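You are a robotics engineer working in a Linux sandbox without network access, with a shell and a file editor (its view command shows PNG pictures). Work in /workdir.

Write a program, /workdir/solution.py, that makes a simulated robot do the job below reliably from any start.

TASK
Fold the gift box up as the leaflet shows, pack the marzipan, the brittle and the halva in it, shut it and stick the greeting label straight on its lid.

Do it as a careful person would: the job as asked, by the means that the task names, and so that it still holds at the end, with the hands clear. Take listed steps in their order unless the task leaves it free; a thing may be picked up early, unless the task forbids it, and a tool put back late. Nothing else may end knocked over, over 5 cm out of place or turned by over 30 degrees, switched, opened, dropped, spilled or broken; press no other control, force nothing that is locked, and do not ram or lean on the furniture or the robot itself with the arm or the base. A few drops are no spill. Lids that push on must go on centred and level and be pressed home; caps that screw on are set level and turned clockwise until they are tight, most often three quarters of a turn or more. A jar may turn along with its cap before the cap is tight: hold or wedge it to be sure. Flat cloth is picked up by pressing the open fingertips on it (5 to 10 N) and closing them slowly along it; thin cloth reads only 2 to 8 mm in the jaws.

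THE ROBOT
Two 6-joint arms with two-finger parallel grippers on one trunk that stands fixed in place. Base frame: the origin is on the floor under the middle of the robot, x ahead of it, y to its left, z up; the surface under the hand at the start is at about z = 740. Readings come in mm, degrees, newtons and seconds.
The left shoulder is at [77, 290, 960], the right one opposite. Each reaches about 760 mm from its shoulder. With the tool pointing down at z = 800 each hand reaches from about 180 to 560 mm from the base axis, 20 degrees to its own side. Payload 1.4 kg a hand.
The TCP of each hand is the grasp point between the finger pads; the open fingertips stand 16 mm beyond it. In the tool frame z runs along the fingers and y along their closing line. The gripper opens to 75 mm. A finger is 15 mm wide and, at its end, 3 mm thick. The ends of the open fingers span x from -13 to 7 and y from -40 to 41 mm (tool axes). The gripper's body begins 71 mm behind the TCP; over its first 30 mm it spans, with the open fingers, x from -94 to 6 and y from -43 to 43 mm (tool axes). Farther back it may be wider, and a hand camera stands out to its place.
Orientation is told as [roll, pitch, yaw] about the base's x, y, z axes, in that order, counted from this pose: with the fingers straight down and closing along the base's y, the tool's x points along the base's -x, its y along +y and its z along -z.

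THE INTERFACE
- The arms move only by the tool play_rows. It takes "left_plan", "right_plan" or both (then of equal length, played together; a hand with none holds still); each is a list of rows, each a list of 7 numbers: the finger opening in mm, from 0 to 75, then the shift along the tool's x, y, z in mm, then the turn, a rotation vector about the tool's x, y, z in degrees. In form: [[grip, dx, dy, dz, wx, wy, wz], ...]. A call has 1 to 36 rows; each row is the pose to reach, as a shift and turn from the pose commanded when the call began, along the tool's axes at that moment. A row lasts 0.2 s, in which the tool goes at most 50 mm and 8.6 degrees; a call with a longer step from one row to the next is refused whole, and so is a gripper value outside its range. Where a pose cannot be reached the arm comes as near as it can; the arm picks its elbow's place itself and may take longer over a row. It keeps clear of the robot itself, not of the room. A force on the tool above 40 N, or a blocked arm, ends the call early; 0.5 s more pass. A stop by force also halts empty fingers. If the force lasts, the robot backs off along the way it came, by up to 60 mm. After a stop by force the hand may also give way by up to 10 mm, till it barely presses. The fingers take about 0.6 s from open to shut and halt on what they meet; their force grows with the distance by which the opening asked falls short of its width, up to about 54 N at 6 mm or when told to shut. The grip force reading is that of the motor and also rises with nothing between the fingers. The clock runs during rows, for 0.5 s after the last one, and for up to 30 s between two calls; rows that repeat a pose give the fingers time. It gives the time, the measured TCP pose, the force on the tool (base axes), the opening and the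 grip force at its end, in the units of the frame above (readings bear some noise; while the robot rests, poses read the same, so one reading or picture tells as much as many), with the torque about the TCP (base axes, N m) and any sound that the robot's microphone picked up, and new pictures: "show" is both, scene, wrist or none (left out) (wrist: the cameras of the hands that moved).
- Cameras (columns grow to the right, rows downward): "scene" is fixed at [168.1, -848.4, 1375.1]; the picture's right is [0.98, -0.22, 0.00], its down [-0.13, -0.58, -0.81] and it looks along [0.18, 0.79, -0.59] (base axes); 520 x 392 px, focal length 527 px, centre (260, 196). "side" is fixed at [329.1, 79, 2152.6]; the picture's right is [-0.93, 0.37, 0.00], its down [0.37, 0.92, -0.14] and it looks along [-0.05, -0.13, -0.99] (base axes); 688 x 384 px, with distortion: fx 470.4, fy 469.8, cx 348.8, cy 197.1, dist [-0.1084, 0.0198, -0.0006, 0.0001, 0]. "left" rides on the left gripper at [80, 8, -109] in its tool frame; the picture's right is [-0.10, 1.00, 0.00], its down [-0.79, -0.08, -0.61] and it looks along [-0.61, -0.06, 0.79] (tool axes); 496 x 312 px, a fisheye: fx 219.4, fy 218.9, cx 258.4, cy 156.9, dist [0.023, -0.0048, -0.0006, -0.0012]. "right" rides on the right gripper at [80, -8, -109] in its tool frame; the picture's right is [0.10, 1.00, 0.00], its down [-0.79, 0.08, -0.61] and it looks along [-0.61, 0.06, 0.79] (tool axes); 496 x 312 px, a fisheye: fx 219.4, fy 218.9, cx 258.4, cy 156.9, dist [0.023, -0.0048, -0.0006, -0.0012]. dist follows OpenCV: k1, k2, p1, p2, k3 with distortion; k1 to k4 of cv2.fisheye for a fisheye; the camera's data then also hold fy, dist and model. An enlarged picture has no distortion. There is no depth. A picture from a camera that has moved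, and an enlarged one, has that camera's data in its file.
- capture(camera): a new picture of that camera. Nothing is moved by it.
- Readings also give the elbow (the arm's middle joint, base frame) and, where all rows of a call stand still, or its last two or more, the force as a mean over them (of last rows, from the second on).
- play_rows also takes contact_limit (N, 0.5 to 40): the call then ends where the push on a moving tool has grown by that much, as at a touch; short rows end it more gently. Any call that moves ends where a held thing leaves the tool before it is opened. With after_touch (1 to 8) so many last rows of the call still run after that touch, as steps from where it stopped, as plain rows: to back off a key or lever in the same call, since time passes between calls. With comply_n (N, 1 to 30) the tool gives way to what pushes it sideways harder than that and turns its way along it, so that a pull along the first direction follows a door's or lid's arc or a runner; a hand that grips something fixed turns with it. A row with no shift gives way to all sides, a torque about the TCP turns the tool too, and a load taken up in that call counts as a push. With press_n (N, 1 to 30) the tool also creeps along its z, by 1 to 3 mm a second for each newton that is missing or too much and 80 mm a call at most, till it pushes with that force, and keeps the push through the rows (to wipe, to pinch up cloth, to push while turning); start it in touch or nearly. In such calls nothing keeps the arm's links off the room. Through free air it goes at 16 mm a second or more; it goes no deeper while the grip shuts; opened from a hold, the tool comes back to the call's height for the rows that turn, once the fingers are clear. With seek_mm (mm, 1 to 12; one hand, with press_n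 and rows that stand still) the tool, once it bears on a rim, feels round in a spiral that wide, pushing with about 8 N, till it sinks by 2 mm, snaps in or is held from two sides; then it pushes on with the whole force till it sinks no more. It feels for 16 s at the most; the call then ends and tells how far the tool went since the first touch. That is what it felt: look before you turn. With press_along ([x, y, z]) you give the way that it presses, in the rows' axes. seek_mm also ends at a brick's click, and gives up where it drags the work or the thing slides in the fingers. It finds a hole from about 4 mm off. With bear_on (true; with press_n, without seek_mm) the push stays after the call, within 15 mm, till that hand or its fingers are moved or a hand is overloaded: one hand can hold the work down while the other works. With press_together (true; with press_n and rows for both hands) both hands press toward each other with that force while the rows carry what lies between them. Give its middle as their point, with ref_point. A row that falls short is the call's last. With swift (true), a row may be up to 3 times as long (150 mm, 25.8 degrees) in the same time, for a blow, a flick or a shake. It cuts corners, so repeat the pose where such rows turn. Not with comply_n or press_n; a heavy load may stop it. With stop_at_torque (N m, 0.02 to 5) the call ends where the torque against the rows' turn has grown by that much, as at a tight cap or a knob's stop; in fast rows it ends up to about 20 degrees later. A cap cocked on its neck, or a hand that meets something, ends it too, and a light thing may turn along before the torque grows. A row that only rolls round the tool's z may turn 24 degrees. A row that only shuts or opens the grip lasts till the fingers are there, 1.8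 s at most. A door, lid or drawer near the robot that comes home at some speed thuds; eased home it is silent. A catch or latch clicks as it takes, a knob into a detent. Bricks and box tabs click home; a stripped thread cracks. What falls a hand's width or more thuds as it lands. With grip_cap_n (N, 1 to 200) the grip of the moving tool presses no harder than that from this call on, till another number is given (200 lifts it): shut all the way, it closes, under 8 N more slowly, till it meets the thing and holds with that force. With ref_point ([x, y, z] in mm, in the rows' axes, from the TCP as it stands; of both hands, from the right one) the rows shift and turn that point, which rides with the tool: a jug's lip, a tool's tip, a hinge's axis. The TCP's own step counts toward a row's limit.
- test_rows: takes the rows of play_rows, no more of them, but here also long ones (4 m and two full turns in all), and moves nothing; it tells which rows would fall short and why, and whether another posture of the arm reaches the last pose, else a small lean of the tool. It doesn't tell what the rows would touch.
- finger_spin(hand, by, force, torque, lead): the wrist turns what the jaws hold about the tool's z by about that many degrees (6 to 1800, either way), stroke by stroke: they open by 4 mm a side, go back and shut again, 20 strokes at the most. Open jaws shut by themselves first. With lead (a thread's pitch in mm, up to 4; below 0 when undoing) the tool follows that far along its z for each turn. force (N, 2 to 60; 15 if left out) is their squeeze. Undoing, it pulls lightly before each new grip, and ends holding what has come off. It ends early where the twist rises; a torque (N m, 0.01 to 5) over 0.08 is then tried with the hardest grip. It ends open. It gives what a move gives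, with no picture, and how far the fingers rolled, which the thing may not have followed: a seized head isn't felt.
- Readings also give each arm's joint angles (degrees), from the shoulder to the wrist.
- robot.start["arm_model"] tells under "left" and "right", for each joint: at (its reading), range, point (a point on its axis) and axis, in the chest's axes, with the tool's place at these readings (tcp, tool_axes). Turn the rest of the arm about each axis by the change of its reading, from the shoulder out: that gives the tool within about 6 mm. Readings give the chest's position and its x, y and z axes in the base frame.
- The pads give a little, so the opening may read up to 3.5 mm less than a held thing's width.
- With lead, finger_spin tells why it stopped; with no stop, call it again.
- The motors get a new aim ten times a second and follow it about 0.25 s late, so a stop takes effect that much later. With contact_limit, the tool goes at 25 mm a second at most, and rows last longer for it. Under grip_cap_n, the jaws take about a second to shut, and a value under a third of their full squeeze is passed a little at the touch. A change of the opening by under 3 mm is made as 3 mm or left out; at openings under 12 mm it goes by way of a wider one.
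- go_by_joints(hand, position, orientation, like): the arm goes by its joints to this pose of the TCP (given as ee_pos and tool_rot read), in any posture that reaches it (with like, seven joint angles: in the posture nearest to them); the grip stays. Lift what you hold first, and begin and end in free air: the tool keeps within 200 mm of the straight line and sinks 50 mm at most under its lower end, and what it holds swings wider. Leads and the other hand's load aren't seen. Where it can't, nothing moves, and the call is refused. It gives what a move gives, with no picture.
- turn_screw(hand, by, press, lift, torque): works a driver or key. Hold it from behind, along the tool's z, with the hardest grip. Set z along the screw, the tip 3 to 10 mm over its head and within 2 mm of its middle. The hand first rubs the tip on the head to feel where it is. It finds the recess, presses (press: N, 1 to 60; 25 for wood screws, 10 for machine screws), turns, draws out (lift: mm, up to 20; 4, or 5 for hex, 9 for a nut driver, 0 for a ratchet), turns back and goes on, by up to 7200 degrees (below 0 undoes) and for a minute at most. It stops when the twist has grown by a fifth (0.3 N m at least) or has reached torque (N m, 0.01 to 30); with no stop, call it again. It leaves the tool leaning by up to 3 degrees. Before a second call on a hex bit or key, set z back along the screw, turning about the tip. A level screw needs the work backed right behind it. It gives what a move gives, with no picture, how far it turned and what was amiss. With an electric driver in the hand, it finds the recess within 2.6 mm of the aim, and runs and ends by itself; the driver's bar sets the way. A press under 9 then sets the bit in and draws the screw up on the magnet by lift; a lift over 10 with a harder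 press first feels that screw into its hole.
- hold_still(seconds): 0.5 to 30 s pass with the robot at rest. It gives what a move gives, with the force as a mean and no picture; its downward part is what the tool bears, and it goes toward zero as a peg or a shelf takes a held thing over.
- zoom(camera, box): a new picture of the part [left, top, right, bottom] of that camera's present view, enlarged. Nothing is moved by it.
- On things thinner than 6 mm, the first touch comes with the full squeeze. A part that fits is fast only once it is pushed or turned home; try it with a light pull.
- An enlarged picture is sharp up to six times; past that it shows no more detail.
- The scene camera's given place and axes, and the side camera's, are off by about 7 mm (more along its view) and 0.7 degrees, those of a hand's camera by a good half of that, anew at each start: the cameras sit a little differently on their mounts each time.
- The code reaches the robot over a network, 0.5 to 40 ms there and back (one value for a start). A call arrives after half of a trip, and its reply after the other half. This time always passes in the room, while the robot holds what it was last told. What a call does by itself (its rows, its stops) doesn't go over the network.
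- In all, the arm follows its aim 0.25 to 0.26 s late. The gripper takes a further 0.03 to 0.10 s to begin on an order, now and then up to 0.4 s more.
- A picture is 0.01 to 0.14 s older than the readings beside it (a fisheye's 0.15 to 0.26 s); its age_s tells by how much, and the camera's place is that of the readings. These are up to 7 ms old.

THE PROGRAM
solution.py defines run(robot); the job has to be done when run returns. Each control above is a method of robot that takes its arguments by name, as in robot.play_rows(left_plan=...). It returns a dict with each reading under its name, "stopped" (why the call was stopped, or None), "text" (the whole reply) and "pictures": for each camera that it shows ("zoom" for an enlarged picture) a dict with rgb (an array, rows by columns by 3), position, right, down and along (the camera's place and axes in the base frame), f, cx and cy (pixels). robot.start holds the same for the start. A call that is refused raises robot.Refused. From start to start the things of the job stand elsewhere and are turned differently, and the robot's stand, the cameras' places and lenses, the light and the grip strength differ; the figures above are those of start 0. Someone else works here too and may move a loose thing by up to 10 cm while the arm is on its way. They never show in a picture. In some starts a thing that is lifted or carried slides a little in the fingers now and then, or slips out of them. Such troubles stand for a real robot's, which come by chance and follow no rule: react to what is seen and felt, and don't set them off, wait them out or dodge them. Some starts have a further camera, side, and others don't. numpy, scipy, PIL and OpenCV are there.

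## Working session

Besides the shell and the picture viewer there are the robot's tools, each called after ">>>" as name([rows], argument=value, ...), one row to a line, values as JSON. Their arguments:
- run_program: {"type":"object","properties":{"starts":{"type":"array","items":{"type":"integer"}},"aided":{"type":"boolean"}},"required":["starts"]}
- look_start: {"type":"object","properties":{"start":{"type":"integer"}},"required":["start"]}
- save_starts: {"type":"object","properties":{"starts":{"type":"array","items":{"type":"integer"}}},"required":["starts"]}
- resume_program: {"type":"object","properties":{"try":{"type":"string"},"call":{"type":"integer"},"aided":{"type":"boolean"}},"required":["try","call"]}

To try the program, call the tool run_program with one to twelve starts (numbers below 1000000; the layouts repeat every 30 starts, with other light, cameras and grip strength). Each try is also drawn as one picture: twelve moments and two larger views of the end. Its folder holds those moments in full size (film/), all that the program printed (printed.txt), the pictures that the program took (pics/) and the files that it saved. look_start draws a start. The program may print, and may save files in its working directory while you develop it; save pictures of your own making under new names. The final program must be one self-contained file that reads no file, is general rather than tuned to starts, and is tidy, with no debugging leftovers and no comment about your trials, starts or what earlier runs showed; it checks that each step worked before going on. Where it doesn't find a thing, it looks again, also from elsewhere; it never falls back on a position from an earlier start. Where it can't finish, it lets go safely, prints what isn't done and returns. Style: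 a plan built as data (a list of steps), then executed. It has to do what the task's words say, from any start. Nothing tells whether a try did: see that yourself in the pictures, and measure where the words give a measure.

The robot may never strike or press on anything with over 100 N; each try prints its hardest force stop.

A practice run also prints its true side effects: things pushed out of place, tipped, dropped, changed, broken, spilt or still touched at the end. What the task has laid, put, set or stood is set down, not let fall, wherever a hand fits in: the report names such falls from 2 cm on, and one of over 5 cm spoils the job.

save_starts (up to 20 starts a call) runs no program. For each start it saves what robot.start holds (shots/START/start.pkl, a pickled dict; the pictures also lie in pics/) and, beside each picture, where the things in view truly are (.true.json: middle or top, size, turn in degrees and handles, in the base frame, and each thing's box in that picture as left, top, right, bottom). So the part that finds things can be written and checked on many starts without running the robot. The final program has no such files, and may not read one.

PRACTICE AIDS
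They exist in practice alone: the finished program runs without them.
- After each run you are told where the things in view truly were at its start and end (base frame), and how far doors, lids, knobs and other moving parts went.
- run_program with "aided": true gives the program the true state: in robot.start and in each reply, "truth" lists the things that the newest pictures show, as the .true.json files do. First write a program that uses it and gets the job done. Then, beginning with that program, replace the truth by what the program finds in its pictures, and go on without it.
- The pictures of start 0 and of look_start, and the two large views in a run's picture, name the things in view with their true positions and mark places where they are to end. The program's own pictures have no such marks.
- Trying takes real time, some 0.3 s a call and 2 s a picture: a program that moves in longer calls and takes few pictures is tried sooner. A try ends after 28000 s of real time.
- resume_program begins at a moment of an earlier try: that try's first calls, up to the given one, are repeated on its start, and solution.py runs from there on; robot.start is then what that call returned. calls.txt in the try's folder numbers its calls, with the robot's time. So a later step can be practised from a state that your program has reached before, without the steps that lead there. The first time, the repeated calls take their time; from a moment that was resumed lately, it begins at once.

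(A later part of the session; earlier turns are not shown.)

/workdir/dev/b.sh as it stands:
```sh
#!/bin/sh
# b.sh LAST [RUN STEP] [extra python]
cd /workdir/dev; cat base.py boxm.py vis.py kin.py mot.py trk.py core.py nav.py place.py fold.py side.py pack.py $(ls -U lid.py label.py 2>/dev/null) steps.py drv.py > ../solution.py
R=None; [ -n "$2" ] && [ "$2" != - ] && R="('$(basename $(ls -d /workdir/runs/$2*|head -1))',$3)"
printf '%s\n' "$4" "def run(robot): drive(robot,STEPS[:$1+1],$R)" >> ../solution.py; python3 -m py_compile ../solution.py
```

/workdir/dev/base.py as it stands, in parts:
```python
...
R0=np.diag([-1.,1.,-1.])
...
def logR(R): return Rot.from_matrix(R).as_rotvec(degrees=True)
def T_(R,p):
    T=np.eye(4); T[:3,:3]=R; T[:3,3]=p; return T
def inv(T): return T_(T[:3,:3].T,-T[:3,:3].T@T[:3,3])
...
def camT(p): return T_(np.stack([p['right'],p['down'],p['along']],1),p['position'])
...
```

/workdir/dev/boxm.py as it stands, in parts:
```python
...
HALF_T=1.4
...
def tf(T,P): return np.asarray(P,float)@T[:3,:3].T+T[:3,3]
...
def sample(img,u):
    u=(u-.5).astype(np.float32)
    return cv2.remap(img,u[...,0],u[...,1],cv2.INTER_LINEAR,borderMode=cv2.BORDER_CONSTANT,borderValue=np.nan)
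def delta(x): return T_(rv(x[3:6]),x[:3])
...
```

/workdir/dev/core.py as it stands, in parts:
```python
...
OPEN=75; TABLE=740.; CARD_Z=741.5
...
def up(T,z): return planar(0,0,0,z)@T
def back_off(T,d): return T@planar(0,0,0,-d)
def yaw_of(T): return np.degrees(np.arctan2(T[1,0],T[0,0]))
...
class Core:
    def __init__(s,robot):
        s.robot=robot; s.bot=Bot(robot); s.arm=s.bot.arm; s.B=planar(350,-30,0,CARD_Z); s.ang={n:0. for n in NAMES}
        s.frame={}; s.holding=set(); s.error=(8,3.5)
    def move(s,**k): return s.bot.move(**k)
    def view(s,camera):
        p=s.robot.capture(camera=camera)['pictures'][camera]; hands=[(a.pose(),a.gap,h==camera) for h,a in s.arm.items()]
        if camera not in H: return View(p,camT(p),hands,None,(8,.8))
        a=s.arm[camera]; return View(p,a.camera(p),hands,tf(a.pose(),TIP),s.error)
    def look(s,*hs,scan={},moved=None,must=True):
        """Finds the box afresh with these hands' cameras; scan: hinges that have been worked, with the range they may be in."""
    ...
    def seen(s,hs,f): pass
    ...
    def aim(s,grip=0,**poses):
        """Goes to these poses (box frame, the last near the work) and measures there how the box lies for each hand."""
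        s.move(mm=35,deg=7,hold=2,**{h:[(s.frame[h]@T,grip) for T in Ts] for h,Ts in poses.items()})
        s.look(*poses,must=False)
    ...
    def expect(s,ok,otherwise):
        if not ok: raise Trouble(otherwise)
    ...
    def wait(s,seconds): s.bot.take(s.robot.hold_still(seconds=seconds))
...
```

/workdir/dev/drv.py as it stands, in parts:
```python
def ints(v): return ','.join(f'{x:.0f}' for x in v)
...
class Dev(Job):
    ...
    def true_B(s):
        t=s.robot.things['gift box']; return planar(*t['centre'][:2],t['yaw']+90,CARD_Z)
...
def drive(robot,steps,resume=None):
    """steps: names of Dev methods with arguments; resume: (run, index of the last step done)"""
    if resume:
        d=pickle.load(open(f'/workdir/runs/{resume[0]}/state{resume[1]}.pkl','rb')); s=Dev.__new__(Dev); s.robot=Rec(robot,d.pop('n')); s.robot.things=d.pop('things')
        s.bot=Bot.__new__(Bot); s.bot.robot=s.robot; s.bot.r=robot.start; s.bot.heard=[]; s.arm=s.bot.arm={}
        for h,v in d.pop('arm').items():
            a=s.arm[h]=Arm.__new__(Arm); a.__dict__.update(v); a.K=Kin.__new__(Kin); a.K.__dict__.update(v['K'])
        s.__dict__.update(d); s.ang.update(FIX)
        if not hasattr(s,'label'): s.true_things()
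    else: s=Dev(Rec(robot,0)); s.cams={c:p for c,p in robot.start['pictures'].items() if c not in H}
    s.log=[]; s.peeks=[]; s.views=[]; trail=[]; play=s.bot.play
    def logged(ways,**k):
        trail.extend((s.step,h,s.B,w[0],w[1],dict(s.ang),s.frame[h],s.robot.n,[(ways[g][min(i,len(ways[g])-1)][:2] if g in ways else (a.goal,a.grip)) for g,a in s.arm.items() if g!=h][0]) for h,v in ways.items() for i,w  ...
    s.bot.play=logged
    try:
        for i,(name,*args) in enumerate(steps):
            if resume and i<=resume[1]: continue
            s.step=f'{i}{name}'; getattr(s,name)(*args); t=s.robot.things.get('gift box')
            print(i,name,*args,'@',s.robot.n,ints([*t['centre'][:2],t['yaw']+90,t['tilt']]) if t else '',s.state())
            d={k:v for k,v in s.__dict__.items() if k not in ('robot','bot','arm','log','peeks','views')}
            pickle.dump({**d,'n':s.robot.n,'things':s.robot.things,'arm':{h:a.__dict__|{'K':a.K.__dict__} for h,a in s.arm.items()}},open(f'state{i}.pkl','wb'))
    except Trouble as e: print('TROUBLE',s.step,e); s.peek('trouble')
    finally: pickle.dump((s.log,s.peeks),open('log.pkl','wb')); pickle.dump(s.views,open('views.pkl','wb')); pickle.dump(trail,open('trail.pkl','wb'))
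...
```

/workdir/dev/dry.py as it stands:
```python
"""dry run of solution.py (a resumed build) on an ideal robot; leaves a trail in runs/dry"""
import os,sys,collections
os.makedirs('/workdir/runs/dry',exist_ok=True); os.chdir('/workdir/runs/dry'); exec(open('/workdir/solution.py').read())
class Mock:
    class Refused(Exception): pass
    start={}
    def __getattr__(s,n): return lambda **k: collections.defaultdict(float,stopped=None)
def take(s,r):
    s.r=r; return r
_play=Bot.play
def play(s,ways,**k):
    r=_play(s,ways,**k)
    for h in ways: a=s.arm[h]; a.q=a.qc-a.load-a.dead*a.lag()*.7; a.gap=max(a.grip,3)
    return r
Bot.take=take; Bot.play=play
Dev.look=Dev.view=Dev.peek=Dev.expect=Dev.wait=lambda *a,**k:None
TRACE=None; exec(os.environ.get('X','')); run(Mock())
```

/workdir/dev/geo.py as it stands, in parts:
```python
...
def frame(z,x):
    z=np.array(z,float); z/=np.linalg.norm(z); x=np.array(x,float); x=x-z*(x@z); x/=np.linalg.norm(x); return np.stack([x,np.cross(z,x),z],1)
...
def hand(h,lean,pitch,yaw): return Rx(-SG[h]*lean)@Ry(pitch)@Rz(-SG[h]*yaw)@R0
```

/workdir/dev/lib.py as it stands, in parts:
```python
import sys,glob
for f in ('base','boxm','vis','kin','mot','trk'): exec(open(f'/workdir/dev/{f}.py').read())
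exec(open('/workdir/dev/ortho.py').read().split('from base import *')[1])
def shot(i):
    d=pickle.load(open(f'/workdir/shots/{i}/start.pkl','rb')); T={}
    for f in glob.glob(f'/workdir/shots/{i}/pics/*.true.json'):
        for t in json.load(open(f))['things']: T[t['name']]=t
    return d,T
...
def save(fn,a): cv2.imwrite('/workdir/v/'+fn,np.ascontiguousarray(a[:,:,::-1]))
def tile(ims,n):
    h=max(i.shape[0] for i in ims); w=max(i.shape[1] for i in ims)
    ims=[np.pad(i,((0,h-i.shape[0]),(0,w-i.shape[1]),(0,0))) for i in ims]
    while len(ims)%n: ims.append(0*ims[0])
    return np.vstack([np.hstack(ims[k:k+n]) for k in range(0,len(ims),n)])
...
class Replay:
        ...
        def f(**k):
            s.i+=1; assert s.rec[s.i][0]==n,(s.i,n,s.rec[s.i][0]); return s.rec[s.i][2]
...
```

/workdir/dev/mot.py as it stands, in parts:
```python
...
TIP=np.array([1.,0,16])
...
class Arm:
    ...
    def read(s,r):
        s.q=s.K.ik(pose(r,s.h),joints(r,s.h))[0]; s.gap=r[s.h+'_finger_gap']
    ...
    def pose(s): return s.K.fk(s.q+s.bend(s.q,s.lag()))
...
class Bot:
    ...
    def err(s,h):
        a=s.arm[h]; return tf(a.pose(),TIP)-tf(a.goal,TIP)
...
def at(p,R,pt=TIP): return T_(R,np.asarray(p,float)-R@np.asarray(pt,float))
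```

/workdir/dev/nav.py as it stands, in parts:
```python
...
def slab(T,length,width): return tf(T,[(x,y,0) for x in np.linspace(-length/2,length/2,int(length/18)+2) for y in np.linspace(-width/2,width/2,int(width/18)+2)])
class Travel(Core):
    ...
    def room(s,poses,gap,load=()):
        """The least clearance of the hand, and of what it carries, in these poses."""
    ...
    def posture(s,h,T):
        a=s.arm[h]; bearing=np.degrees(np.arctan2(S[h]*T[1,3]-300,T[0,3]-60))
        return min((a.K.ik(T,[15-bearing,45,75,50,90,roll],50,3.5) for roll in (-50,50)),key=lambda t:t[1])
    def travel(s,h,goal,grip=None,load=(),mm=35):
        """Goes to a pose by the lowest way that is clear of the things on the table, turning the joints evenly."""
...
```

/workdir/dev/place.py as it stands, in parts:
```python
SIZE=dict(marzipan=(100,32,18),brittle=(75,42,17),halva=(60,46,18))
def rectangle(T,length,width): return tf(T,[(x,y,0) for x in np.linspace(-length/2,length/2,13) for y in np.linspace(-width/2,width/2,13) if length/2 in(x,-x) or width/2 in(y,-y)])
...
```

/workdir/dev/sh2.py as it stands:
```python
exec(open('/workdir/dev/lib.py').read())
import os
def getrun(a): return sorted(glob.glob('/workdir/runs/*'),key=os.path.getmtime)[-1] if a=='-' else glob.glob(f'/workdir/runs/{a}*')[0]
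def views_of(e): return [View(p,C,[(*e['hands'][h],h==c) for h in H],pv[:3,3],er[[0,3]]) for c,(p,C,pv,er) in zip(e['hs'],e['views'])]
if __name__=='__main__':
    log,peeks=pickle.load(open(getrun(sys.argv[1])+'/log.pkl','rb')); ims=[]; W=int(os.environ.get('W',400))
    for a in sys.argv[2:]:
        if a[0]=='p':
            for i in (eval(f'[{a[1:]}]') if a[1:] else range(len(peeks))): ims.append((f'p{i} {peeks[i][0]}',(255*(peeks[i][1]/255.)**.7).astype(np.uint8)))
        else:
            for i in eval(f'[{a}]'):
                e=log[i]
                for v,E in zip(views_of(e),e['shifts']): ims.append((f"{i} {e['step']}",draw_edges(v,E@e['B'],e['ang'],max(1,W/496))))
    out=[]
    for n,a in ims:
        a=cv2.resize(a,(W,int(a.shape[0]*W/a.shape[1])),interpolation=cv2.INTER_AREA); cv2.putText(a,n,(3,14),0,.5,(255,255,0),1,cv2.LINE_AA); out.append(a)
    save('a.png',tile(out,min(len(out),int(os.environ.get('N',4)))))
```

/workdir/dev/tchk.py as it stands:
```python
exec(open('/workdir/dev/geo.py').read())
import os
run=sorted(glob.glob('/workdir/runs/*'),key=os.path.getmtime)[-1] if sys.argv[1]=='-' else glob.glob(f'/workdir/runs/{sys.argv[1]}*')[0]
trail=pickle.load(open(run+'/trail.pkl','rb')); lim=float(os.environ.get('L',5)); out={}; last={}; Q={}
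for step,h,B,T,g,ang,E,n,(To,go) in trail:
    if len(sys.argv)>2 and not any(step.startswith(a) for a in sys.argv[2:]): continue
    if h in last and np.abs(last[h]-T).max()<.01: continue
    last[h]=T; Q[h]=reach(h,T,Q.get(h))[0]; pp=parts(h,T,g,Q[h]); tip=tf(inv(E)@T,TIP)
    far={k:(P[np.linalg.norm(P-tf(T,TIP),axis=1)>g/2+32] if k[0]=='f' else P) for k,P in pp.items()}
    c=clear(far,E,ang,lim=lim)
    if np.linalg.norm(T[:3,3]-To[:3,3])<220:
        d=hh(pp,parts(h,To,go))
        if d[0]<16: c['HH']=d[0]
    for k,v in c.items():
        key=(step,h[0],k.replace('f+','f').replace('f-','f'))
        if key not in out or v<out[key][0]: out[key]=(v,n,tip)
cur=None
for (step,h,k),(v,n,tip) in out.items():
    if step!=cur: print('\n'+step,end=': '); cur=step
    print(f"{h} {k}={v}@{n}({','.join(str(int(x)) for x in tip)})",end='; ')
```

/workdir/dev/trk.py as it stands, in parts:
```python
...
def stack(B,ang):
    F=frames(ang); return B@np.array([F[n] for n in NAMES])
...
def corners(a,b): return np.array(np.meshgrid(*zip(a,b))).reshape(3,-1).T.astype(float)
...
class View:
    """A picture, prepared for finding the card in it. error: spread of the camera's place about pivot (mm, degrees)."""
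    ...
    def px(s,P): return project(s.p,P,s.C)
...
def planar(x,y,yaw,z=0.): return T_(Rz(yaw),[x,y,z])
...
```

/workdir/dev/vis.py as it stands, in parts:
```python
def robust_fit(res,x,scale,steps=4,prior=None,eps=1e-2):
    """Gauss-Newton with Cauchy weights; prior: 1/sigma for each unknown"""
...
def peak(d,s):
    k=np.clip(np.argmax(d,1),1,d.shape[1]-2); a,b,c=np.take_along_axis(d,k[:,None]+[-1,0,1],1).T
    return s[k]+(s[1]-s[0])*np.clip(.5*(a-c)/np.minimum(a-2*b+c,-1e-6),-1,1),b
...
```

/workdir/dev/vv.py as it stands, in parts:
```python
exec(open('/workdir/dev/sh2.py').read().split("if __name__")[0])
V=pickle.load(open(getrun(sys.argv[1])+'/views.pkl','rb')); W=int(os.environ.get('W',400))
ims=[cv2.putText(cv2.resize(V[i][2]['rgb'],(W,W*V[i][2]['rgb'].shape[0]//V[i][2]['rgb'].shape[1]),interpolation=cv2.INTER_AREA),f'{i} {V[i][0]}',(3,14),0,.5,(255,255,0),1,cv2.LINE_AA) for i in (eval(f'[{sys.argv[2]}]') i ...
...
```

View /workdir/v/a.png

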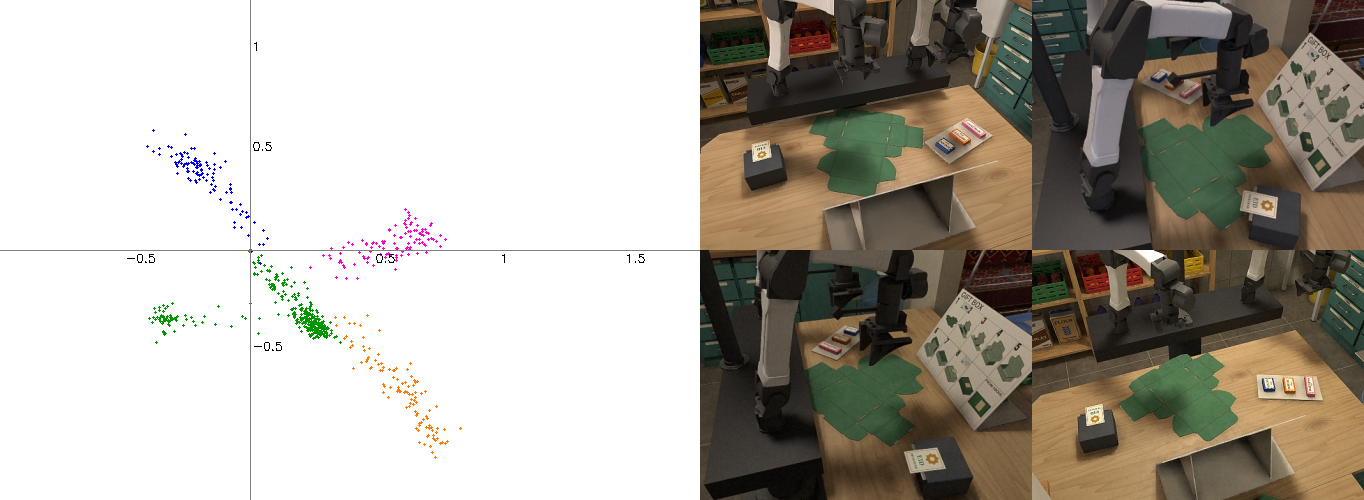

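```bash
cd /workdir; cat > dev/bars.py <<'E'
SIZE=dict(marzipan=(100,32,18),brittle=(75,42,17),halva=(60,46,18),label=(85,60,.2))
BOARD_Z=748.; LABEL_Z=815.
def colour_of(v,name):
    """How much each pixel looks like this thing, from 0 to 1."""
    r,g,b=np.log(v.smooth+6).transpose(2,0,1); red,blue=r-g,b-g
    fit=dict(halva=(blue-red-.05)/.3,marzipan=np.minimum(red+blue-.08,red-.15)/.3,brittle=np.minimum(red-blue-.8,.45-red-blue)/.35)[name]
    return np.clip(fit,0,1)
def cuboid_edges(size):
    """Points on the edges of a block that stands on the origin, each with the normals of its two faces."""
    rows=[]; half=np.array(size)/2
    for along,a,b in (np.roll(np.eye(3),k,0) for k in range(3)):
        for n,m in ((a,b),(a,-b),(-a,b),(-a,-b)):
            rows+=[((n+m+t*along)*half+[0,0,half[2]],n,m,along) for t in np.linspace(-.85,.85,int(half@along/2))]
    return np.array(rows).transpose(1,0,2)
def fit_block(v,name,T,spread=(12,12,.01,.01,.01,10),reaches=(14,8,4,3)):
    """Moves a block onto its outline in the picture. Returns its pose, the share of the outline that fits, and the share in view."""
    P,A,B,D=cuboid_edges(SIZE[name]); colour=colour_of(v,name); x=np.zeros(6)
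    for reach in reaches:
        G=T@delta(x); sight=tf(inv(G),v.eye)-P; rim=((sight*A).sum(1)>0)!=((sight*B).sum(1)>0)
        u=v.px(tf(G,P)); n=(v.px(tf(G,P+D))-u)[:,::-1]*[1,-1]; n/=np.linalg.norm(n,axis=1)[:,None]+1e-9
        n*=np.sign(((v.px(tf(G,P+A+B))-u)*n).sum(1))[:,None]; use=rim&(sample(v.free,u[:,None])[:,0]>.99)
        if use.sum()<12: return G,0,0
        t=np.arange(-reach-3,reach+3.1,.5); c=np.nan_to_num(sample(colour,u[use,None]+t[None,:,None]*n[use,None]))
        off,top=peak((c[:,4:-8]-c[:,8:-4]-.5*c[:,12:])*np.exp(-.5*(t[6:-6]/reach)**2)*(1+.02*t[6:-6]),t[6:-6]); goal=u[use]+off[:,None]*n[use]
        x,r,_=robust_fit(lambda x:((v.px(tf(T@delta(x),P[use]))-goal)*n[use]).sum(1)*(top>.15),x,max(.7,reach/4),2,2/np.array(spread))
    return T@delta(x),np.mean((top>.15)&(np.abs(r)<1.5)),use.sum()/rim.sum()
def find_block(v,name,z,x=(150,800),y=(-150,620)):
    """The likeliest pose of a thing that lies at this height, and how well it fits."""
    length,width,height=SIZE[name]; grid=np.stack(np.meshgrid(np.arange(*x,2.),np.arange(*y,2.),z+height),-1)[:,:,0]
    ahead=(grid-v.eye)@v.C[:3,2]>.2*np.linalg.norm(grid-v.eye,axis=2)
    mask=(np.nan_to_num(sample(colour_of(v,name)*v.free,v.px(grid)))*ahead>.45).astype(np.uint8); found=[(None,0)]
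    for outline in cv2.findContours(cv2.morphologyEx(mask,cv2.MORPH_CLOSE,np.ones((7,7))),cv2.RETR_EXTERNAL,cv2.CHAIN_APPROX_SIMPLE)[0]:
        centre,(a,b),turn=cv2.minAreaRect(outline*2)
        if .4<a*b/length/width<3:
            for yaw in (turn,turn+90):
                T,share,shown=fit_block(v,name,planar(centre[0]+x[0],centre[1]+y[0],yaw,z),(25,25,.01,.01,.01,20),(20,14,8,4,3)); found.append((T,share*shown))
    return max(found,key=lambda f:f[1])
E
sed -i 's/a=cv2.GaussianBlur(p\[.rgb.\].astype(np.float32),(0,0),.8)$/a=s.smooth=cv2.GaussianBlur(p["rgb"].astype(np.float32),(0,0),.8)/' dev/trk.py
sed -i 's/trk.py core.py/trk.py bars.py core.py/' dev/b.sh; sed -i "s/'mot','trk')/'mot','trk','bars')/" dev/lib.py; sed -i '/^SIZE=/d' dev/place.py
cat > /tmp/a.py <<'E'
exec(open('/workdir/dev/sh2.py').read().split("if __name__")[0])
V=pickle.load(open(getrun('079')+'/views.pkl','rb'))
def rep(v,T,n):
    G,sc=find_block(v,n,748)
    if G is None: return n[0]+' -'
    t=T[n]; return f"{n[0]} {sc:.2f} {G[0,3]-t['centre'][0]:.0f},{G[1,3]-t['centre'][1]:.0f},{(np.degrees(np.arctan2(G[1,0],G[0,0]))-t['yaw']+90)%180-90:.0f}"
t0=time.time()
for i in (0,1,5,6,10,11):
    st,cam,p,C,hands,T=V[i]; v=View(p,C,[(*hands[h],h==cam) for h in H]); print(i,*[rep(v,T,n) for n in ('marzipan','brittle','halva')],sep=' | ')
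print(time.time()-t0)
for i in range(0,30):
    d,T=shot(i); o=[]
    for cam in ('side','scene','left'):
        p=d['pictures'][cam]; v=View(p,camT(p),[(pose(d,h),75,h==cam) for h in H]); o.append(cam[:2]+': '+' '.join(rep(v,T,n) for n in ('marzipan','brittle','halva')))
    if i%2: print(i,*o,sep=' | ')
E
python3 /tmp/a.py
```

```text
0 | m 0.91 15,-6,-0 | b 0.53 15,-6,-0 | h 0.48 14,-10,-2
1 | m 0.62 16,-5,-1 | b 0.09 -48,-30,44 | h 0.48 14,-9,-2
5 | m 0.95 17,-7,-0 | b 0.58 16,-7,-0 | h -
6 | m 0.81 15,-8,-1 | b 0.48 14,-8,-2 | h -
10 | m 0.91 15,-8,-0 | b - | h 0.33 252,550,-2
11 | m 0.92 16,-8,-1 | b - | h -
0.8970236778259277
1 | si: m 0.89 7,-7,-1 b - h - | sc: m - b 0.44 -7,11,-2 h 0.58 -437,55,19 | le: m - b - h -
3 | si: m 1.00 -4,2,1 b - h - | sc: m - b - h 0.55 4,5,-3 | le: m 0.97 -2,12,-4 b 0.80 -1,16,-5 h 0.85 -2,19,-2
5 | si: m - b - h - | sc: m 0.46 21,3,-1 b 0.38 33,-5,2 h 0.40 -77,344,-35 | le: m - b - h 0.35 210,302,83
7 | si: m 0.96 8,3,1 b 0.45 10,5,-1 h 0.75 11,2,2 | sc: m - b - h 0.33 -14,-67,88 | le: m - b - h 0.32 11,343,19
9 | si: m 0.81 -2,1,1 b - h - | sc: m 0.27 11,-7,-23 b - h 0.30 172,201,-35 | le: m 0.85 -1,-1,-3 b 0.80 4,2,-2 h 0.75 6,5,0
11 | si: m - b - h - | sc: m 0.93 21,-3,-1 b 0.52 20,-3,-1 h 0.32 64,2,-2 | le: m - b 0.48 6,-2,3 h 0.37 7,-5,3
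13 | si: m 0.97 -10,-0,-0 b - h - | sc: m 0.65 0,10,-2 b 0.31 -21,-29,4 h - | le: m 1.00 -4,21,0 b 0.81 -3,23,-0 h -
15 | si: m - b - h - | sc: m 0.18 -31,-91,45 b 0.39 19,-21,-2 h 0.47 18,-22,-1 | le: m 0.68 -3,2,1 b 0.66 -0,1,4 h 0.65 0,3,5
17 | si: m - b - h - | sc: m 0.43 -49,19,-1 b - h - | le: m 0.20 -25,9,26 b - h 0.57 3,3,-4
19 | si: m 0.99 11,-4,1 b - h - | sc: m - b - h 0.67 12,-9,-5 | le: m 0.59 -20,-28,-3 b 0.31 -28,15,-2 h 0.42 112,171,-22
21 | si: m - b - h - | sc: m 0.80 7,10,1 b 0.55 4,12,2 h 0.57 3,13,2 | le: m 0.91 8,1,2 b - h -
23 | si: m - b - h 0.80 7,1,-0 | sc: m - b 0.16 3,1,41 h 0.68 -8,-0,-1 | le: m - b - h 0.37 -0,346,-58
25 | si: m 0.99 7,4,0 b - h - | sc: m 1.00 7,-2,-0 b 0.86 5,-2,0 h 0.75 4,-2,-3 | le: m - b - h 0.23 21,-6,65
27 | si: m - b - h 0.37 316,251,-11 | sc: m 0.93 8,-0,0 b 0.55 6,-0,-0 h 0.50 4,-1,-1 | le: m 0.76 0,-0,1 b 0.62 2,1,-2 h 0.78 1,2,1
29 | si: m 0.99 5,3,-0 b - h 0.30 56,309,-90 | sc: m 0.84 12,-9,1 b 0.56 13,-10,2 h 0.78 14,-12,3 | le: m - b 0.37 -211,338,11 h 0.38 -96,350,-73
```

```bash
cd /workdir; cat > /tmp/b.py <<'E'
exec(open('/workdir/dev/sh2.py').read().split("if __name__")[0])
V=pickle.load(open(getrun('079')+'/views.pkl','rb')); ims=[]
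def show(v,n,G,z=3):
    u=v.px(G[:3,3]); x0,y0=np.maximum(0,u-[55,45]).astype(int); c=colour_of(v,n)
    a=np.vstack([cv2.resize(m[y0:y0+90,x0:x0+110],None,fx=z,fy=z) for m in (v.p['rgb'],np.repeat((c*255).astype(np.uint8)[...,None],3,2))])
    for q in (v.px(tf(G,cuboid_edges(SIZE[n])[0]))-[x0,y0])*z: cv2.circle(a,(int(q[0]),int(q[1])),1,(0,255,0),-1)
    return a
for i,n in ((0,'halva'),(5,'brittle'),(10,'marzipan')):
    st,cam,p,C,hands,T=V[i]; v=View(p,C,[(*hands[h],h==cam) for h in H]); ims.append(show(v,n,find_block(v,n,748)[0]))
d,T=shot(25); p=d['pictures']['side']; v=View(p,camT(p)); ims.append(show(v,'brittle',planar(*T['brittle']['centre'][:2],T['brittle']['yaw'],748)))
save('a.png',tile(ims,4))
E
python3 /tmp/b.py
```

```text
(no output)
```

View /workdir/v/a.png

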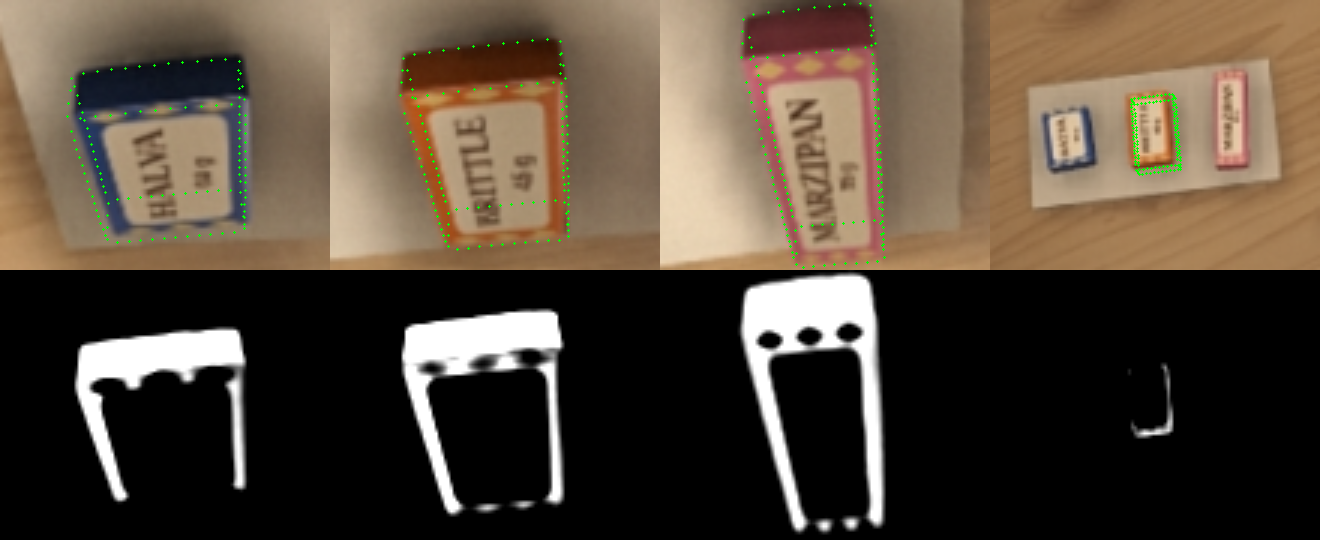

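```bash
cd /workdir; cat > /tmp/a.py <<'E'
exec(open('/workdir/dev/sh2.py').read().split("if __name__")[0])
V=pickle.load(open(getrun('079')+'/views.pkl','rb'))
def rep(v,T,n):
    t=T[n]; G,sc,sh=fit_block(v,n,planar(t['centre'][0]+9,t['centre'][1]-7,t['yaw'],748),(12,12,8,.01,.01,10))
    return f"{n[0]} {sc:.2f} {sh:.2f} {G[0,3]-t['centre'][0]:.1f},{G[1,3]-t['centre'][1]:.1f},{G[2,3]-748:.1f},{(np.degrees(np.arctan2(G[1,0],G[0,0]))-t['yaw']+90)%180-90:.0f}"
for i in (0,1,5,6,10,11):
    st,cam,p,C,hands,T=V[i]; v=View(p,C,[(*hands[h],h==cam) for h in H]); print(i,*[rep(v,T,n) for n in ('marzipan','brittle','halva')],sep=' | ')
print([T[n]['size'] for n in ('marzipan','brittle','halva')])
E
python3 /tmp/a.py
```

```text
0 | m 0.92 1.00 17.8,-3.3,-2.7,-1 | b 0.70 1.00 21.8,-3.9,-8.3,-1 | h 0.85 1.00 21.7,-10.4,-9.3,-1
1 | m 0.65 1.00 18.3,-3.0,-1.4,-1 | b 0.73 0.77 21.5,-3.7,-4.9,-1 | h 0.83 1.00 22.5,-9.7,-6.8,-0
5 | m 0.96 1.00 18.9,-6.3,-2.2,-1 | b 0.97 1.00 21.4,-9.5,-6.5,-1 | h 0.00 0.00 9.0,-7.0,0.0,0
6 | m 0.97 0.84 17.9,-6.5,-2.2,-1 | b 0.89 1.00 20.2,-9.7,-5.8,-0 | h 0.00 0.00 9.0,-7.0,0.0,0
10 | m 0.89 1.00 15.2,-7.9,0.4,-0 | b 0.00 0.00 9.0,-7.0,0.0,0 | h 0.00 0.00 9.0,-7.0,0.0,0
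11 | m 0.93 1.00 17.2,-8.4,-0.8,-1 | b 0.00 0.00 9.0,-7.0,0.0,0 | h 0.00 0.00 9.0,-7.0,0.0,0
[[100.0, 32.0, 18.0], [75.0, 42.0, 17.0], [60.0, 46.0, 18.0]]
```

```bash
cd /workdir; python3 - <<'E'
s=open('/workdir/dev/bars.py').read()
a=s.index("        t=np.arange(-reach-3"); b=s.index("        x,r,_=robust_fit")
s=s[:a]+"""        t=np.arange(-reach-3,reach+3.1,.5); line=u[use,None]+t[None,:,None]*n[use,None]; c,rgb=(np.nan_to_num(sample(m,line)) for m in (colour,v.smooth))
        step=np.linalg.norm(rgb[:,4:-8]-rgb[:,8:-4],axis=2); step/=np.linalg.norm(rgb[:,2:-10]+rgb[:,10:-2],axis=2)/2+20
        inside=np.clip(2*(np.max([c[:,:-12],c[:,2:-10],c[:,4:-8]],0)-c[:,12:]),0,1)
        off,top=peak(5*step*inside*np.exp(-.5*(t[6:-6]/reach)**2),t[6:-6]); goal=u[use]+off[:,None]*n[use]
"""+s[b:]
open('/workdir/dev/bars.py','w').write(s)
E
python3 /tmp/a.py
```

```text
0 | m 0.95 1.00 17.5,-3.7,-2.5,-0 | b 0.73 1.00 17.0,-5.5,-4.2,-1 | h 0.80 1.00 19.2,-10.1,-7.8,-1
1 | m 0.68 1.00 17.4,-3.9,-0.9,-1 | b 0.84 0.77 17.1,-5.2,-2.5,-1 | h 0.82 1.00 18.1,-9.0,-4.4,-0
5 | m 0.96 1.00 19.1,-6.1,-2.4,-1 | b 0.95 1.00 17.1,-7.6,-2.1,-0 | h 0.00 0.00 9.0,-7.0,0.0,0
6 | m 0.92 0.84 17.5,-6.7,-2.1,-1 | b 0.91 1.00 16.8,-8.3,-3.3,-1 | h 0.00 0.00 9.0,-7.0,0.0,0
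10 | m 0.95 1.00 16.5,-8.4,-1.5,-0 | b 0.00 0.00 9.0,-7.0,0.0,0 | h 0.00 0.00 9.0,-7.0,0.0,0
11 | m 0.93 1.00 18.3,-8.8,-2.0,-1 | b 0.00 0.00 9.0,-7.0,0.0,0 | h 0.00 0.00 9.0,-7.0,0.0,0
[[100.0, 32.0, 18.0], [75.0, 42.0, 17.0], [60.0, 46.0, 18.0]]
```

```bash
cd /workdir; cat > /tmp/a.py <<'E'
exec(open('/workdir/dev/geo.py').read())
V=pickle.load(open(glob.glob('/workdir/runs/079*')[0]+'/views.pkl','rb')); ims=[]
for i,n in ((2,'halva'),(3,'halva'),(7,'brittle'),(8,'brittle'),(12,'marzipan'),(13,'marzipan')):
    st,cam,p,C,hands,T=V[i]; v=View(p,C,[(*hands[h],h==cam) for h in H]); Th=hands['left'][0]
    G0=at([0,0,3.5],hand('left',0,-32,0)); P0=Th@inv(G0)@planar(18,0,0)
    G,sc,sh=fit_block(v,n,P0,(8,1,5,.5,6,2),(10,6,4,3)); D=inv(P0)@G; print(i,n,round(sc,2),round(sh,2),D[:3,3],logR(D[:3,:3]))
    u=v.px(G[:3,3]); x0,y0=np.maximum(0,u-[55,55]).astype(int); a=cv2.resize((255*(p['rgb']/255.)**.6).astype(np.uint8)[y0:y0+110,x0:x0+110],None,fx=2,fy=2)
    for q in (v.px(tf(G,cuboid_edges(SIZE[n])[0]))-[x0,y0])*2: cv2.circle(a,(int(q[0]),int(q[1])),1,(0,255,0),-1)
    ims.append(a)
save('a.png',tile(ims,6))
E
python3 /tmp/a.py
```

```text
2 halva 0.63 0.45 [-3.1 -0.1 -3.4] [ 0.   0.8 -0.7]
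3 halva 0.67 0.45 [-4.2 -0.3 -2.9] [ 0.   0.9 -0.3]
7 brittle 0.71 0.44 [-3.6 -0.1 -3.6] [ 0.   0.8 -0.5]
8 brittle 0.75 0.44 [-5.9 -0.1 -3.2] [ 0.   1.  -0.7]
12 marzipan 0.79 0.39 [ 0.8 -0.1 -2.1] [ 0.   1.7 -0.5]
13 marzipan 0.75 0.38 [-0.4  0.3 -1.7] [-0.   1.5  0.2]
```

View /workdir/v/a.png

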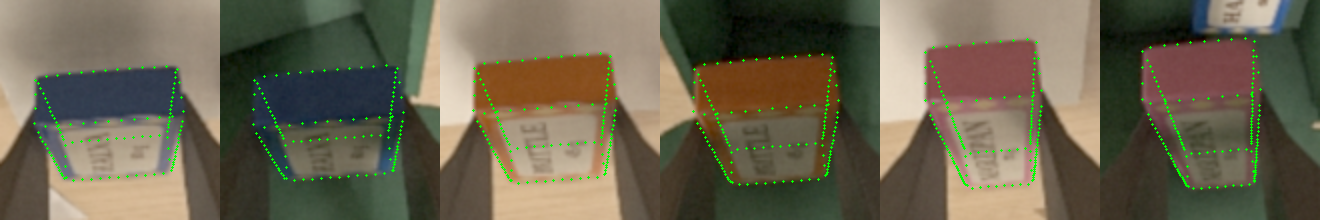

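```bash
cd /workdir; cat > dev/pack.py <<'E'
SLOT=dict(halva=(50,-13),marzipan=(-2,0),brittle=(-52,13))
class Pack(Sides):
    def spot(s,name):
        """Looks for a sweet with the left hand's camera, first where it was last seen. Returns how far it is from there."""
        v=s.view('left'); old=s.sweets[name]; T,share,shown=fit_block(v,name,old,(12,12,5,.01,.01,10))
        if share*shown<.6:
            T,score=find_block(v,name,BOARD_Z-3,old[0,3]+[-180,180] if 0 else (old[0,3]-180,old[0,3]+180),(old[1,3]-180,old[1,3]+180))
            if score<.4: return np.inf
            T,share,shown=fit_block(v,name,T,(12,12,5,.01,.01,10)); T=T@planar(0,0,180*(T[:3,0]@old[:3,0]<0))
            if share*shown<.5: return np.inf
        print('   spot',name,f'{share:.2f} {shown:.2f}',ints(T[:3,3]-old[:3,3]))
        s.sweets[name]=T; return np.linalg.norm(T[:2,3]-old[:2,3])+np.linalg.norm(logR(T[:3,:3]@old[:3,:3].T))
    def sweet_grip(s,name):
        """The best way for the left hand to take a sweet by its long sides, in the sweet's frame."""
        options=[]
        for turn in (0,180):
            for pitch in (-32,-22,-42):
                for lean in (0,-7,7,-13,13):
                    G=planar(0,0,turn)@at([0,0,3.5+abs(lean)*.35],hand('left',lean,pitch)); T=s.sweets[name]@G
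                    miss=max(s.posture('left',up(T,z))[1] for z in (0,60))
                    cost=abs(lean)+abs(pitch+32)*.8+miss*25+3*max(0,25-s.room([up(T,40)],60)[0])+.4*max(0,170-tf(T,[100,0,-120])[0])
                    options.append((cost,len(options),G))
                    if miss<.5: break
        return min(options)[2]
    def shut(s,h,force):
        """Closes the jaws with no more than this force, and waits till they have come to rest."""
        s.move(hold=2,kw=dict(grip_cap_n=force),**{h:(s.arm[h].goal,0)})
        for _ in range(8):
            gap=s.arm[h].gap; s.bot.take(s.robot.hold_still(seconds=.5))
            if gap-s.arm[h].gap<.4: break
    def trimmed(s,h,T):
        """The pose to ask for so as to get to T, given how the hand now lies off its aim."""
        return T_(np.eye(3),-np.clip(s.bot.err(h),-7,7))@T
    def pick(s,name):
        """Takes a sweet off its board. Returns its pose in the tool's frame."""
        h='left'; length,width,height=SIZE[name]; gap=min(OPEN,width+28)
        for _ in range(4):
            G=s.sweet_grip(name); s.travel(h,up(s.sweets[name]@G,80),gap); off=s.spot(name)
            s.expect(off<np.inf,'the %s is not where it was'%name)
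            if off>40: continue
            s.move(mm=15,hold=2,**{h:up(s.sweets[name]@G,38)})
            if s.spot(name)<10: break
        T=s.trimmed(h,s.sweets[name]@G); s.move(mm=10,hold=1,**{h:[up(T,20),(T,gap),(T,width+14)]}); s.shut(h,5); print('   gap',s.arm[h].gap)
        s.expect(abs(s.arm[h].gap-width)<5,'the %s is not in the jaws'%name)
        held=inv(s.arm[h].pose())@s.sweets.pop(name)@planar(0,0,yaw_of(G@T_(R0,[0,0,0]))//90*0+180*(G[0,0]>0)); held[1,3]=0; s.bot.carrying=True
        s.move(mm=12,**{h:up(T,35)})
        return held
    def pack(s,name):
        h='left'; length,width,height=SIZE[name]; y,lean=SLOT[name]; held=s.pick(name)
        if name=='marzipan': y=(s.packed['halva']-SIZE['halva'][1]/2+s.packed['brittle']+SIZE['brittle'][1]/2)/2
        def seat(held):
            R=hand(h,lean,-32); foot=tf(T_(R,[0,0,0])@held,corners((-length/2,-width/2,0),(length/2,width/2,0)))
            T=T_(R,[4,y,HALF_T]-np.r_[foot.mean(0)[:2],foot[:,2].min()]); T[0,3]-=max(0,tf(T,TIP)[0]-4)
            return T
        s.travel(h,s.frame[h]@planar(-25,0,0,100)@seat(held),0,[slab(held,length,width)],mm=25); s.look(h)
        s.expect(abs(s.arm[h].gap-width)<5,'the %s has slipped out'%name)
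        T,share,shown=fit_block(s.view(h),name,s.arm[h].pose()@held,(4,1,3,.5,4,2),(10,6,4,3)); print('   in hand',f'{share:.2f}',ints((inv(s.arm[h].pose()@held)@T)[:3,3]),ints(logR((inv(s.arm[h].pose()@held)@T)[:3,:3])))
        if share>.55: held=inv(s.arm[h].pose())@T
        T=s.frame[h]@seat(held); s.move(mm=12,hold=2,**{h:[up(T,95),up(T,70)]}); T=s.trimmed(h,T)
        s.move(mm=12,**{h:[up(T,60),up(T,14)]}); s.move(mm=5,hold=2,**{h:(T,0,[0,0,-1])}); s.bot.carrying=False; s.wait(.5)
        s.packed[name]=(inv(s.frame[h])@s.arm[h].pose()@held)[1,3]; opened=s.arm[h].gap+8
        s.move(hold=3,kw=dict(grip_cap_n=200),**{h:(T,opened)}); s.move(mm=15,hold=2,**{h:[back_off(T,25),up(back_off(T,60),50)]}); s.view(h)
        t=s.robot.things[name]; D=inv(s.true_B())@planar(*t['centre'][:2],t['yaw'],t['centre'][2]); print('   lies',ints([*D[:3,3],yaw_of(D),t['tilt'],s.packed[name]]))
E
sed -i 's/s.frame={}; s.holding=set();/s.frame={}; s.packed={}; s.holding=set();/' dev/core.py
sed -i "s/if not hasattr(s,'label'): s.true_things()/if not hasattr(s,'label'): s.true_things()\n        if not hasattr(s,'packed'): s.packed={}/" dev/drv.py
sed -i "s/^Dev.look=/Dev.spot=lambda *a:0; fit_block=lambda v,n,T,*a:(T,1,1); Dev.look=/" dev/dry.py
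dev/b.sh 24 077 20 "WATCH=(); WPEEK=dict(cam='side',size=130,at=(0,0,40))"; python3 dev/dry.py | cut -c1-60 | grep -v '^2'; L=8 python3 dev/tchk.py dry
```

```text
   gap 3
   in hand 1.00 0,0,0 0,0,0
   lies 183,257,16,171,0,50
   gap 3
   in hand 1.00 0,0,0 0,0,0
   lies 202,336,14,167,0,-57
   gap 3
   in hand 1.00 0,0,0 0,0,0
   lies 220,417,16,163,0,-8
```

>>> resume_program(try="077_start7", call=367, aided=true)

```text
start 7: the program ran to its end; ended at 652 s after 66 calls; force stops 0; side effects: none; picture: runs/080_start7/film.png
truly, at the start (base frame, mm): gift box middle [317.0, -31.0, 741.0], turned -97.0 degrees; marzipan middle [570.0, 432.0, 757.0], turned 165.0 degrees; gift box inside top [321.0, -31.0, 743.0], turned -97.0 degrees; brittle middle [555.0, 351.0, 756.0], turned 169.0 degrees; halva middle [539.0, 271.0, 757.0], turned 173.0 degrees; greeting label middle [469.0, -362.0, 815.0], turned -106.0 degrees; gift box front wall middle [225.0, -19.0, 741.0], turned to 0.0 degrees (shut 90.0, open 0.0); gift box right front ear middle [211.0, -140.0, 741.0], turned to -0.0 degrees (shut 90.0, open 0.0); gift box right outer wall middle [301.0, -160.0, 741.0], turned to 0.0 degrees (shut 90.0, open 0.0); gift box right wall top middle [296.0, -194.0, 741.0], turned to 0.0 degrees (shut 90.0, open 0.0); gift box back wall middle [410.0, -43.0, 741.0], turned to -0.0 degrees (shut 90.0, open 0.0); gift box right back ear middle [393.0, -164.0, 741.0], turned to 0.0 degrees (shut 90.0, open 0.0); gift box left front ear middle [242.0, 102.0, 741.0], turned to -0.0 degrees (shut 90.0, open 0.0); gift box right inner wall middle [292.0, -228.0, 741.0], turned to 0.0 degrees (shut 90.0, open 0.0); gift box left outer wall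 middle [334.0, 98.0, 741.0], turned to 0.0 degrees (shut 90.0, open 0.0); gift box left wall top middle [339.0, 133.0, 741.0], turned to 0.0 degrees (shut 90.0, open 0.0)
truly, at the end (base frame, mm): gift box middle [365.0, 8.0, 741.0], turned -88.0 degrees; marzipan middle [362.0, 11.0, 752.0], turned -179.0 degrees; gift box inside top [369.0, 8.0, 743.0], turned -88.0 degrees; brittle middle [365.0, -43.0, 751.0], turned -180.0 degrees; halva middle [356.0, 62.0, 752.0], turned -179.0 degrees; greeting label middle [469.0, -362.0, 815.0], turned -106.0 degrees; gift box lid middle [428.0, 10.0, 864.0], turned to -0.2 degrees (shut 90.0, open 0.0); gift box front wall middle [303.0, 5.0, 773.0], turned to 89.3 degrees (shut 90.0, open 0.0); gift box right wall top middle [369.0, -87.0, 805.0], turned to 84.6 degrees (shut 90.0, open 0.0); gift box left wall top middle [361.0, 103.0, 804.0], turned to 93.4 degrees (shut 90.0, open 0.0); gift box tuck flap middle [430.0, 10.0, 952.0], turned to -0.0 degrees (shut 90.0, open 0.0); gift box back wall middle [427.0, 10.0, 773.0], turned to 89.3 degrees (shut 90.0, open 0.0); gift box right inner wall middle [369.0, -84.0, 774.0], turned to 94.7 degrees (shut 90.0, open 0.0); gift box right front ear middle [335.0, -89.0, 772.0], turned to 89.5 degrees (shut 90.0, open 0.0); gift box left inner wall middle [361.0, 99.0, 773.0], turned to 86.0 degrees (shut 90.0, open 0.0); gift box right outer wall middle [369.0, -91.0, 773.0], turned to 89.6 degrees (shut 90.0, open 0.0)
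truly, parts that move: gift box front wall turns from 90 (shut) to 0 (open) degrees: 0 at the start, 0 to 89.3 on the way, 89.3 at the end; gift box right front ear turns from 90 (shut) to 0 (open) degrees: -0 at the start, -0 to 89.5 on the way, 89.5 at the end; gift box right outer wall turns from 90 (shut) to 0 (open) degrees: 0 at the start, 0 to 89.6 on the way, 89.6 at the end; gift box right wall top turns from 90 (shut) to 0 (open) degrees: 0 at the start, 0 to 84.6 on the way, 84.6 at the end; gift box back wall turns from 90 (shut) to 0 (open) degrees: -0 at the start, -0 to 89.3 on the way, 89.3 at the end; gift box right back ear turns from 90 (shut) to 0 (open) degrees: 0 at the start, 0 to 0 on the way, 0 at the end; gift box left front ear turns from 90 (shut) to 0 (open) degrees: -0 at the start, -0 to -0 on the way, -0 at the end; gift box right inner wall turns from 90 (shut) to 0 (open) degrees: 0 at the start, 0 to 94.7 on the way, 94.7 at the end
21 park right @ 368 365,8,2,0 FRONT=89 BACK=89 EARFL=90 EARBL=90 EARFR=90 EARBR=90 innerL=86 innerR=95 outerL=90 outerR=90 topL=93 topR=85
   spot halva 0.83 1.00 18,-10,-7
   spot halva 0.80 1.00 0,1,3
   gap 45.8
  look#0 l 540 0.88 d10,-5,-0 topL=86(93) innerL=92(86)
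   in hand 0.69 -3,-0,3 0,1,-0
   held 365,8,2   e-7,5,-6 e-2,-1,0
   lies -7,53,10,179,0,53
22 pack halva @ 389 365,8,2,0 EARFL=90 EARBL=90 OUTERR=91 EARFR=90 EARBR=90 back=89 front=89 innerL=86 innerR=95 outerL=90 topL=93 topR=85
   spot brittle 0.98 1.00 17,-8,-2
   spot brittle 0.88 1.00 0,-0,-1
   gap 41.8
  look#1 l 483 0.75 d9,-7,0 innerR=89(95) topL=87(93)
   in hand 0.72 -2,0,1 -0,0,-0
   held 365,8,2   e-7,9,-8 e-2,-1,2
   lies -2,-51,10,178,0,-46
23 pack brittle @ 411 365,8,2,0 OUTERL=92 INNERL=91 EARFL=90 EARBL=90 EARBR=90 back=89 earFR=90 front=89 innerR=95 outerR=90 topL=93 topR=85
   spot marzipan 0.86 1.00 18,-8,-1
   spot marzipan 0.95 1.00 0,-0,-1
   gap 31.9
  look#2 l 515 0.84 d10,-7,-0 topL=88(93) innerL=91(86) innerR=89(95)
   in hand 0.79 -1,-0,2 0,0,0
   held 365,8,2   e-6,5,-5 e-2,-1,3
   lies -3,3,10,179,0,6
24 pack marzipan @ 433 365,8,2,0 OUTERL=92 EARFL=90 EARBL=90 EARBR=90 back=89 earFR=90 front=89 innerL=86 innerR=95 outerR=90 topL=93 topR=85
```

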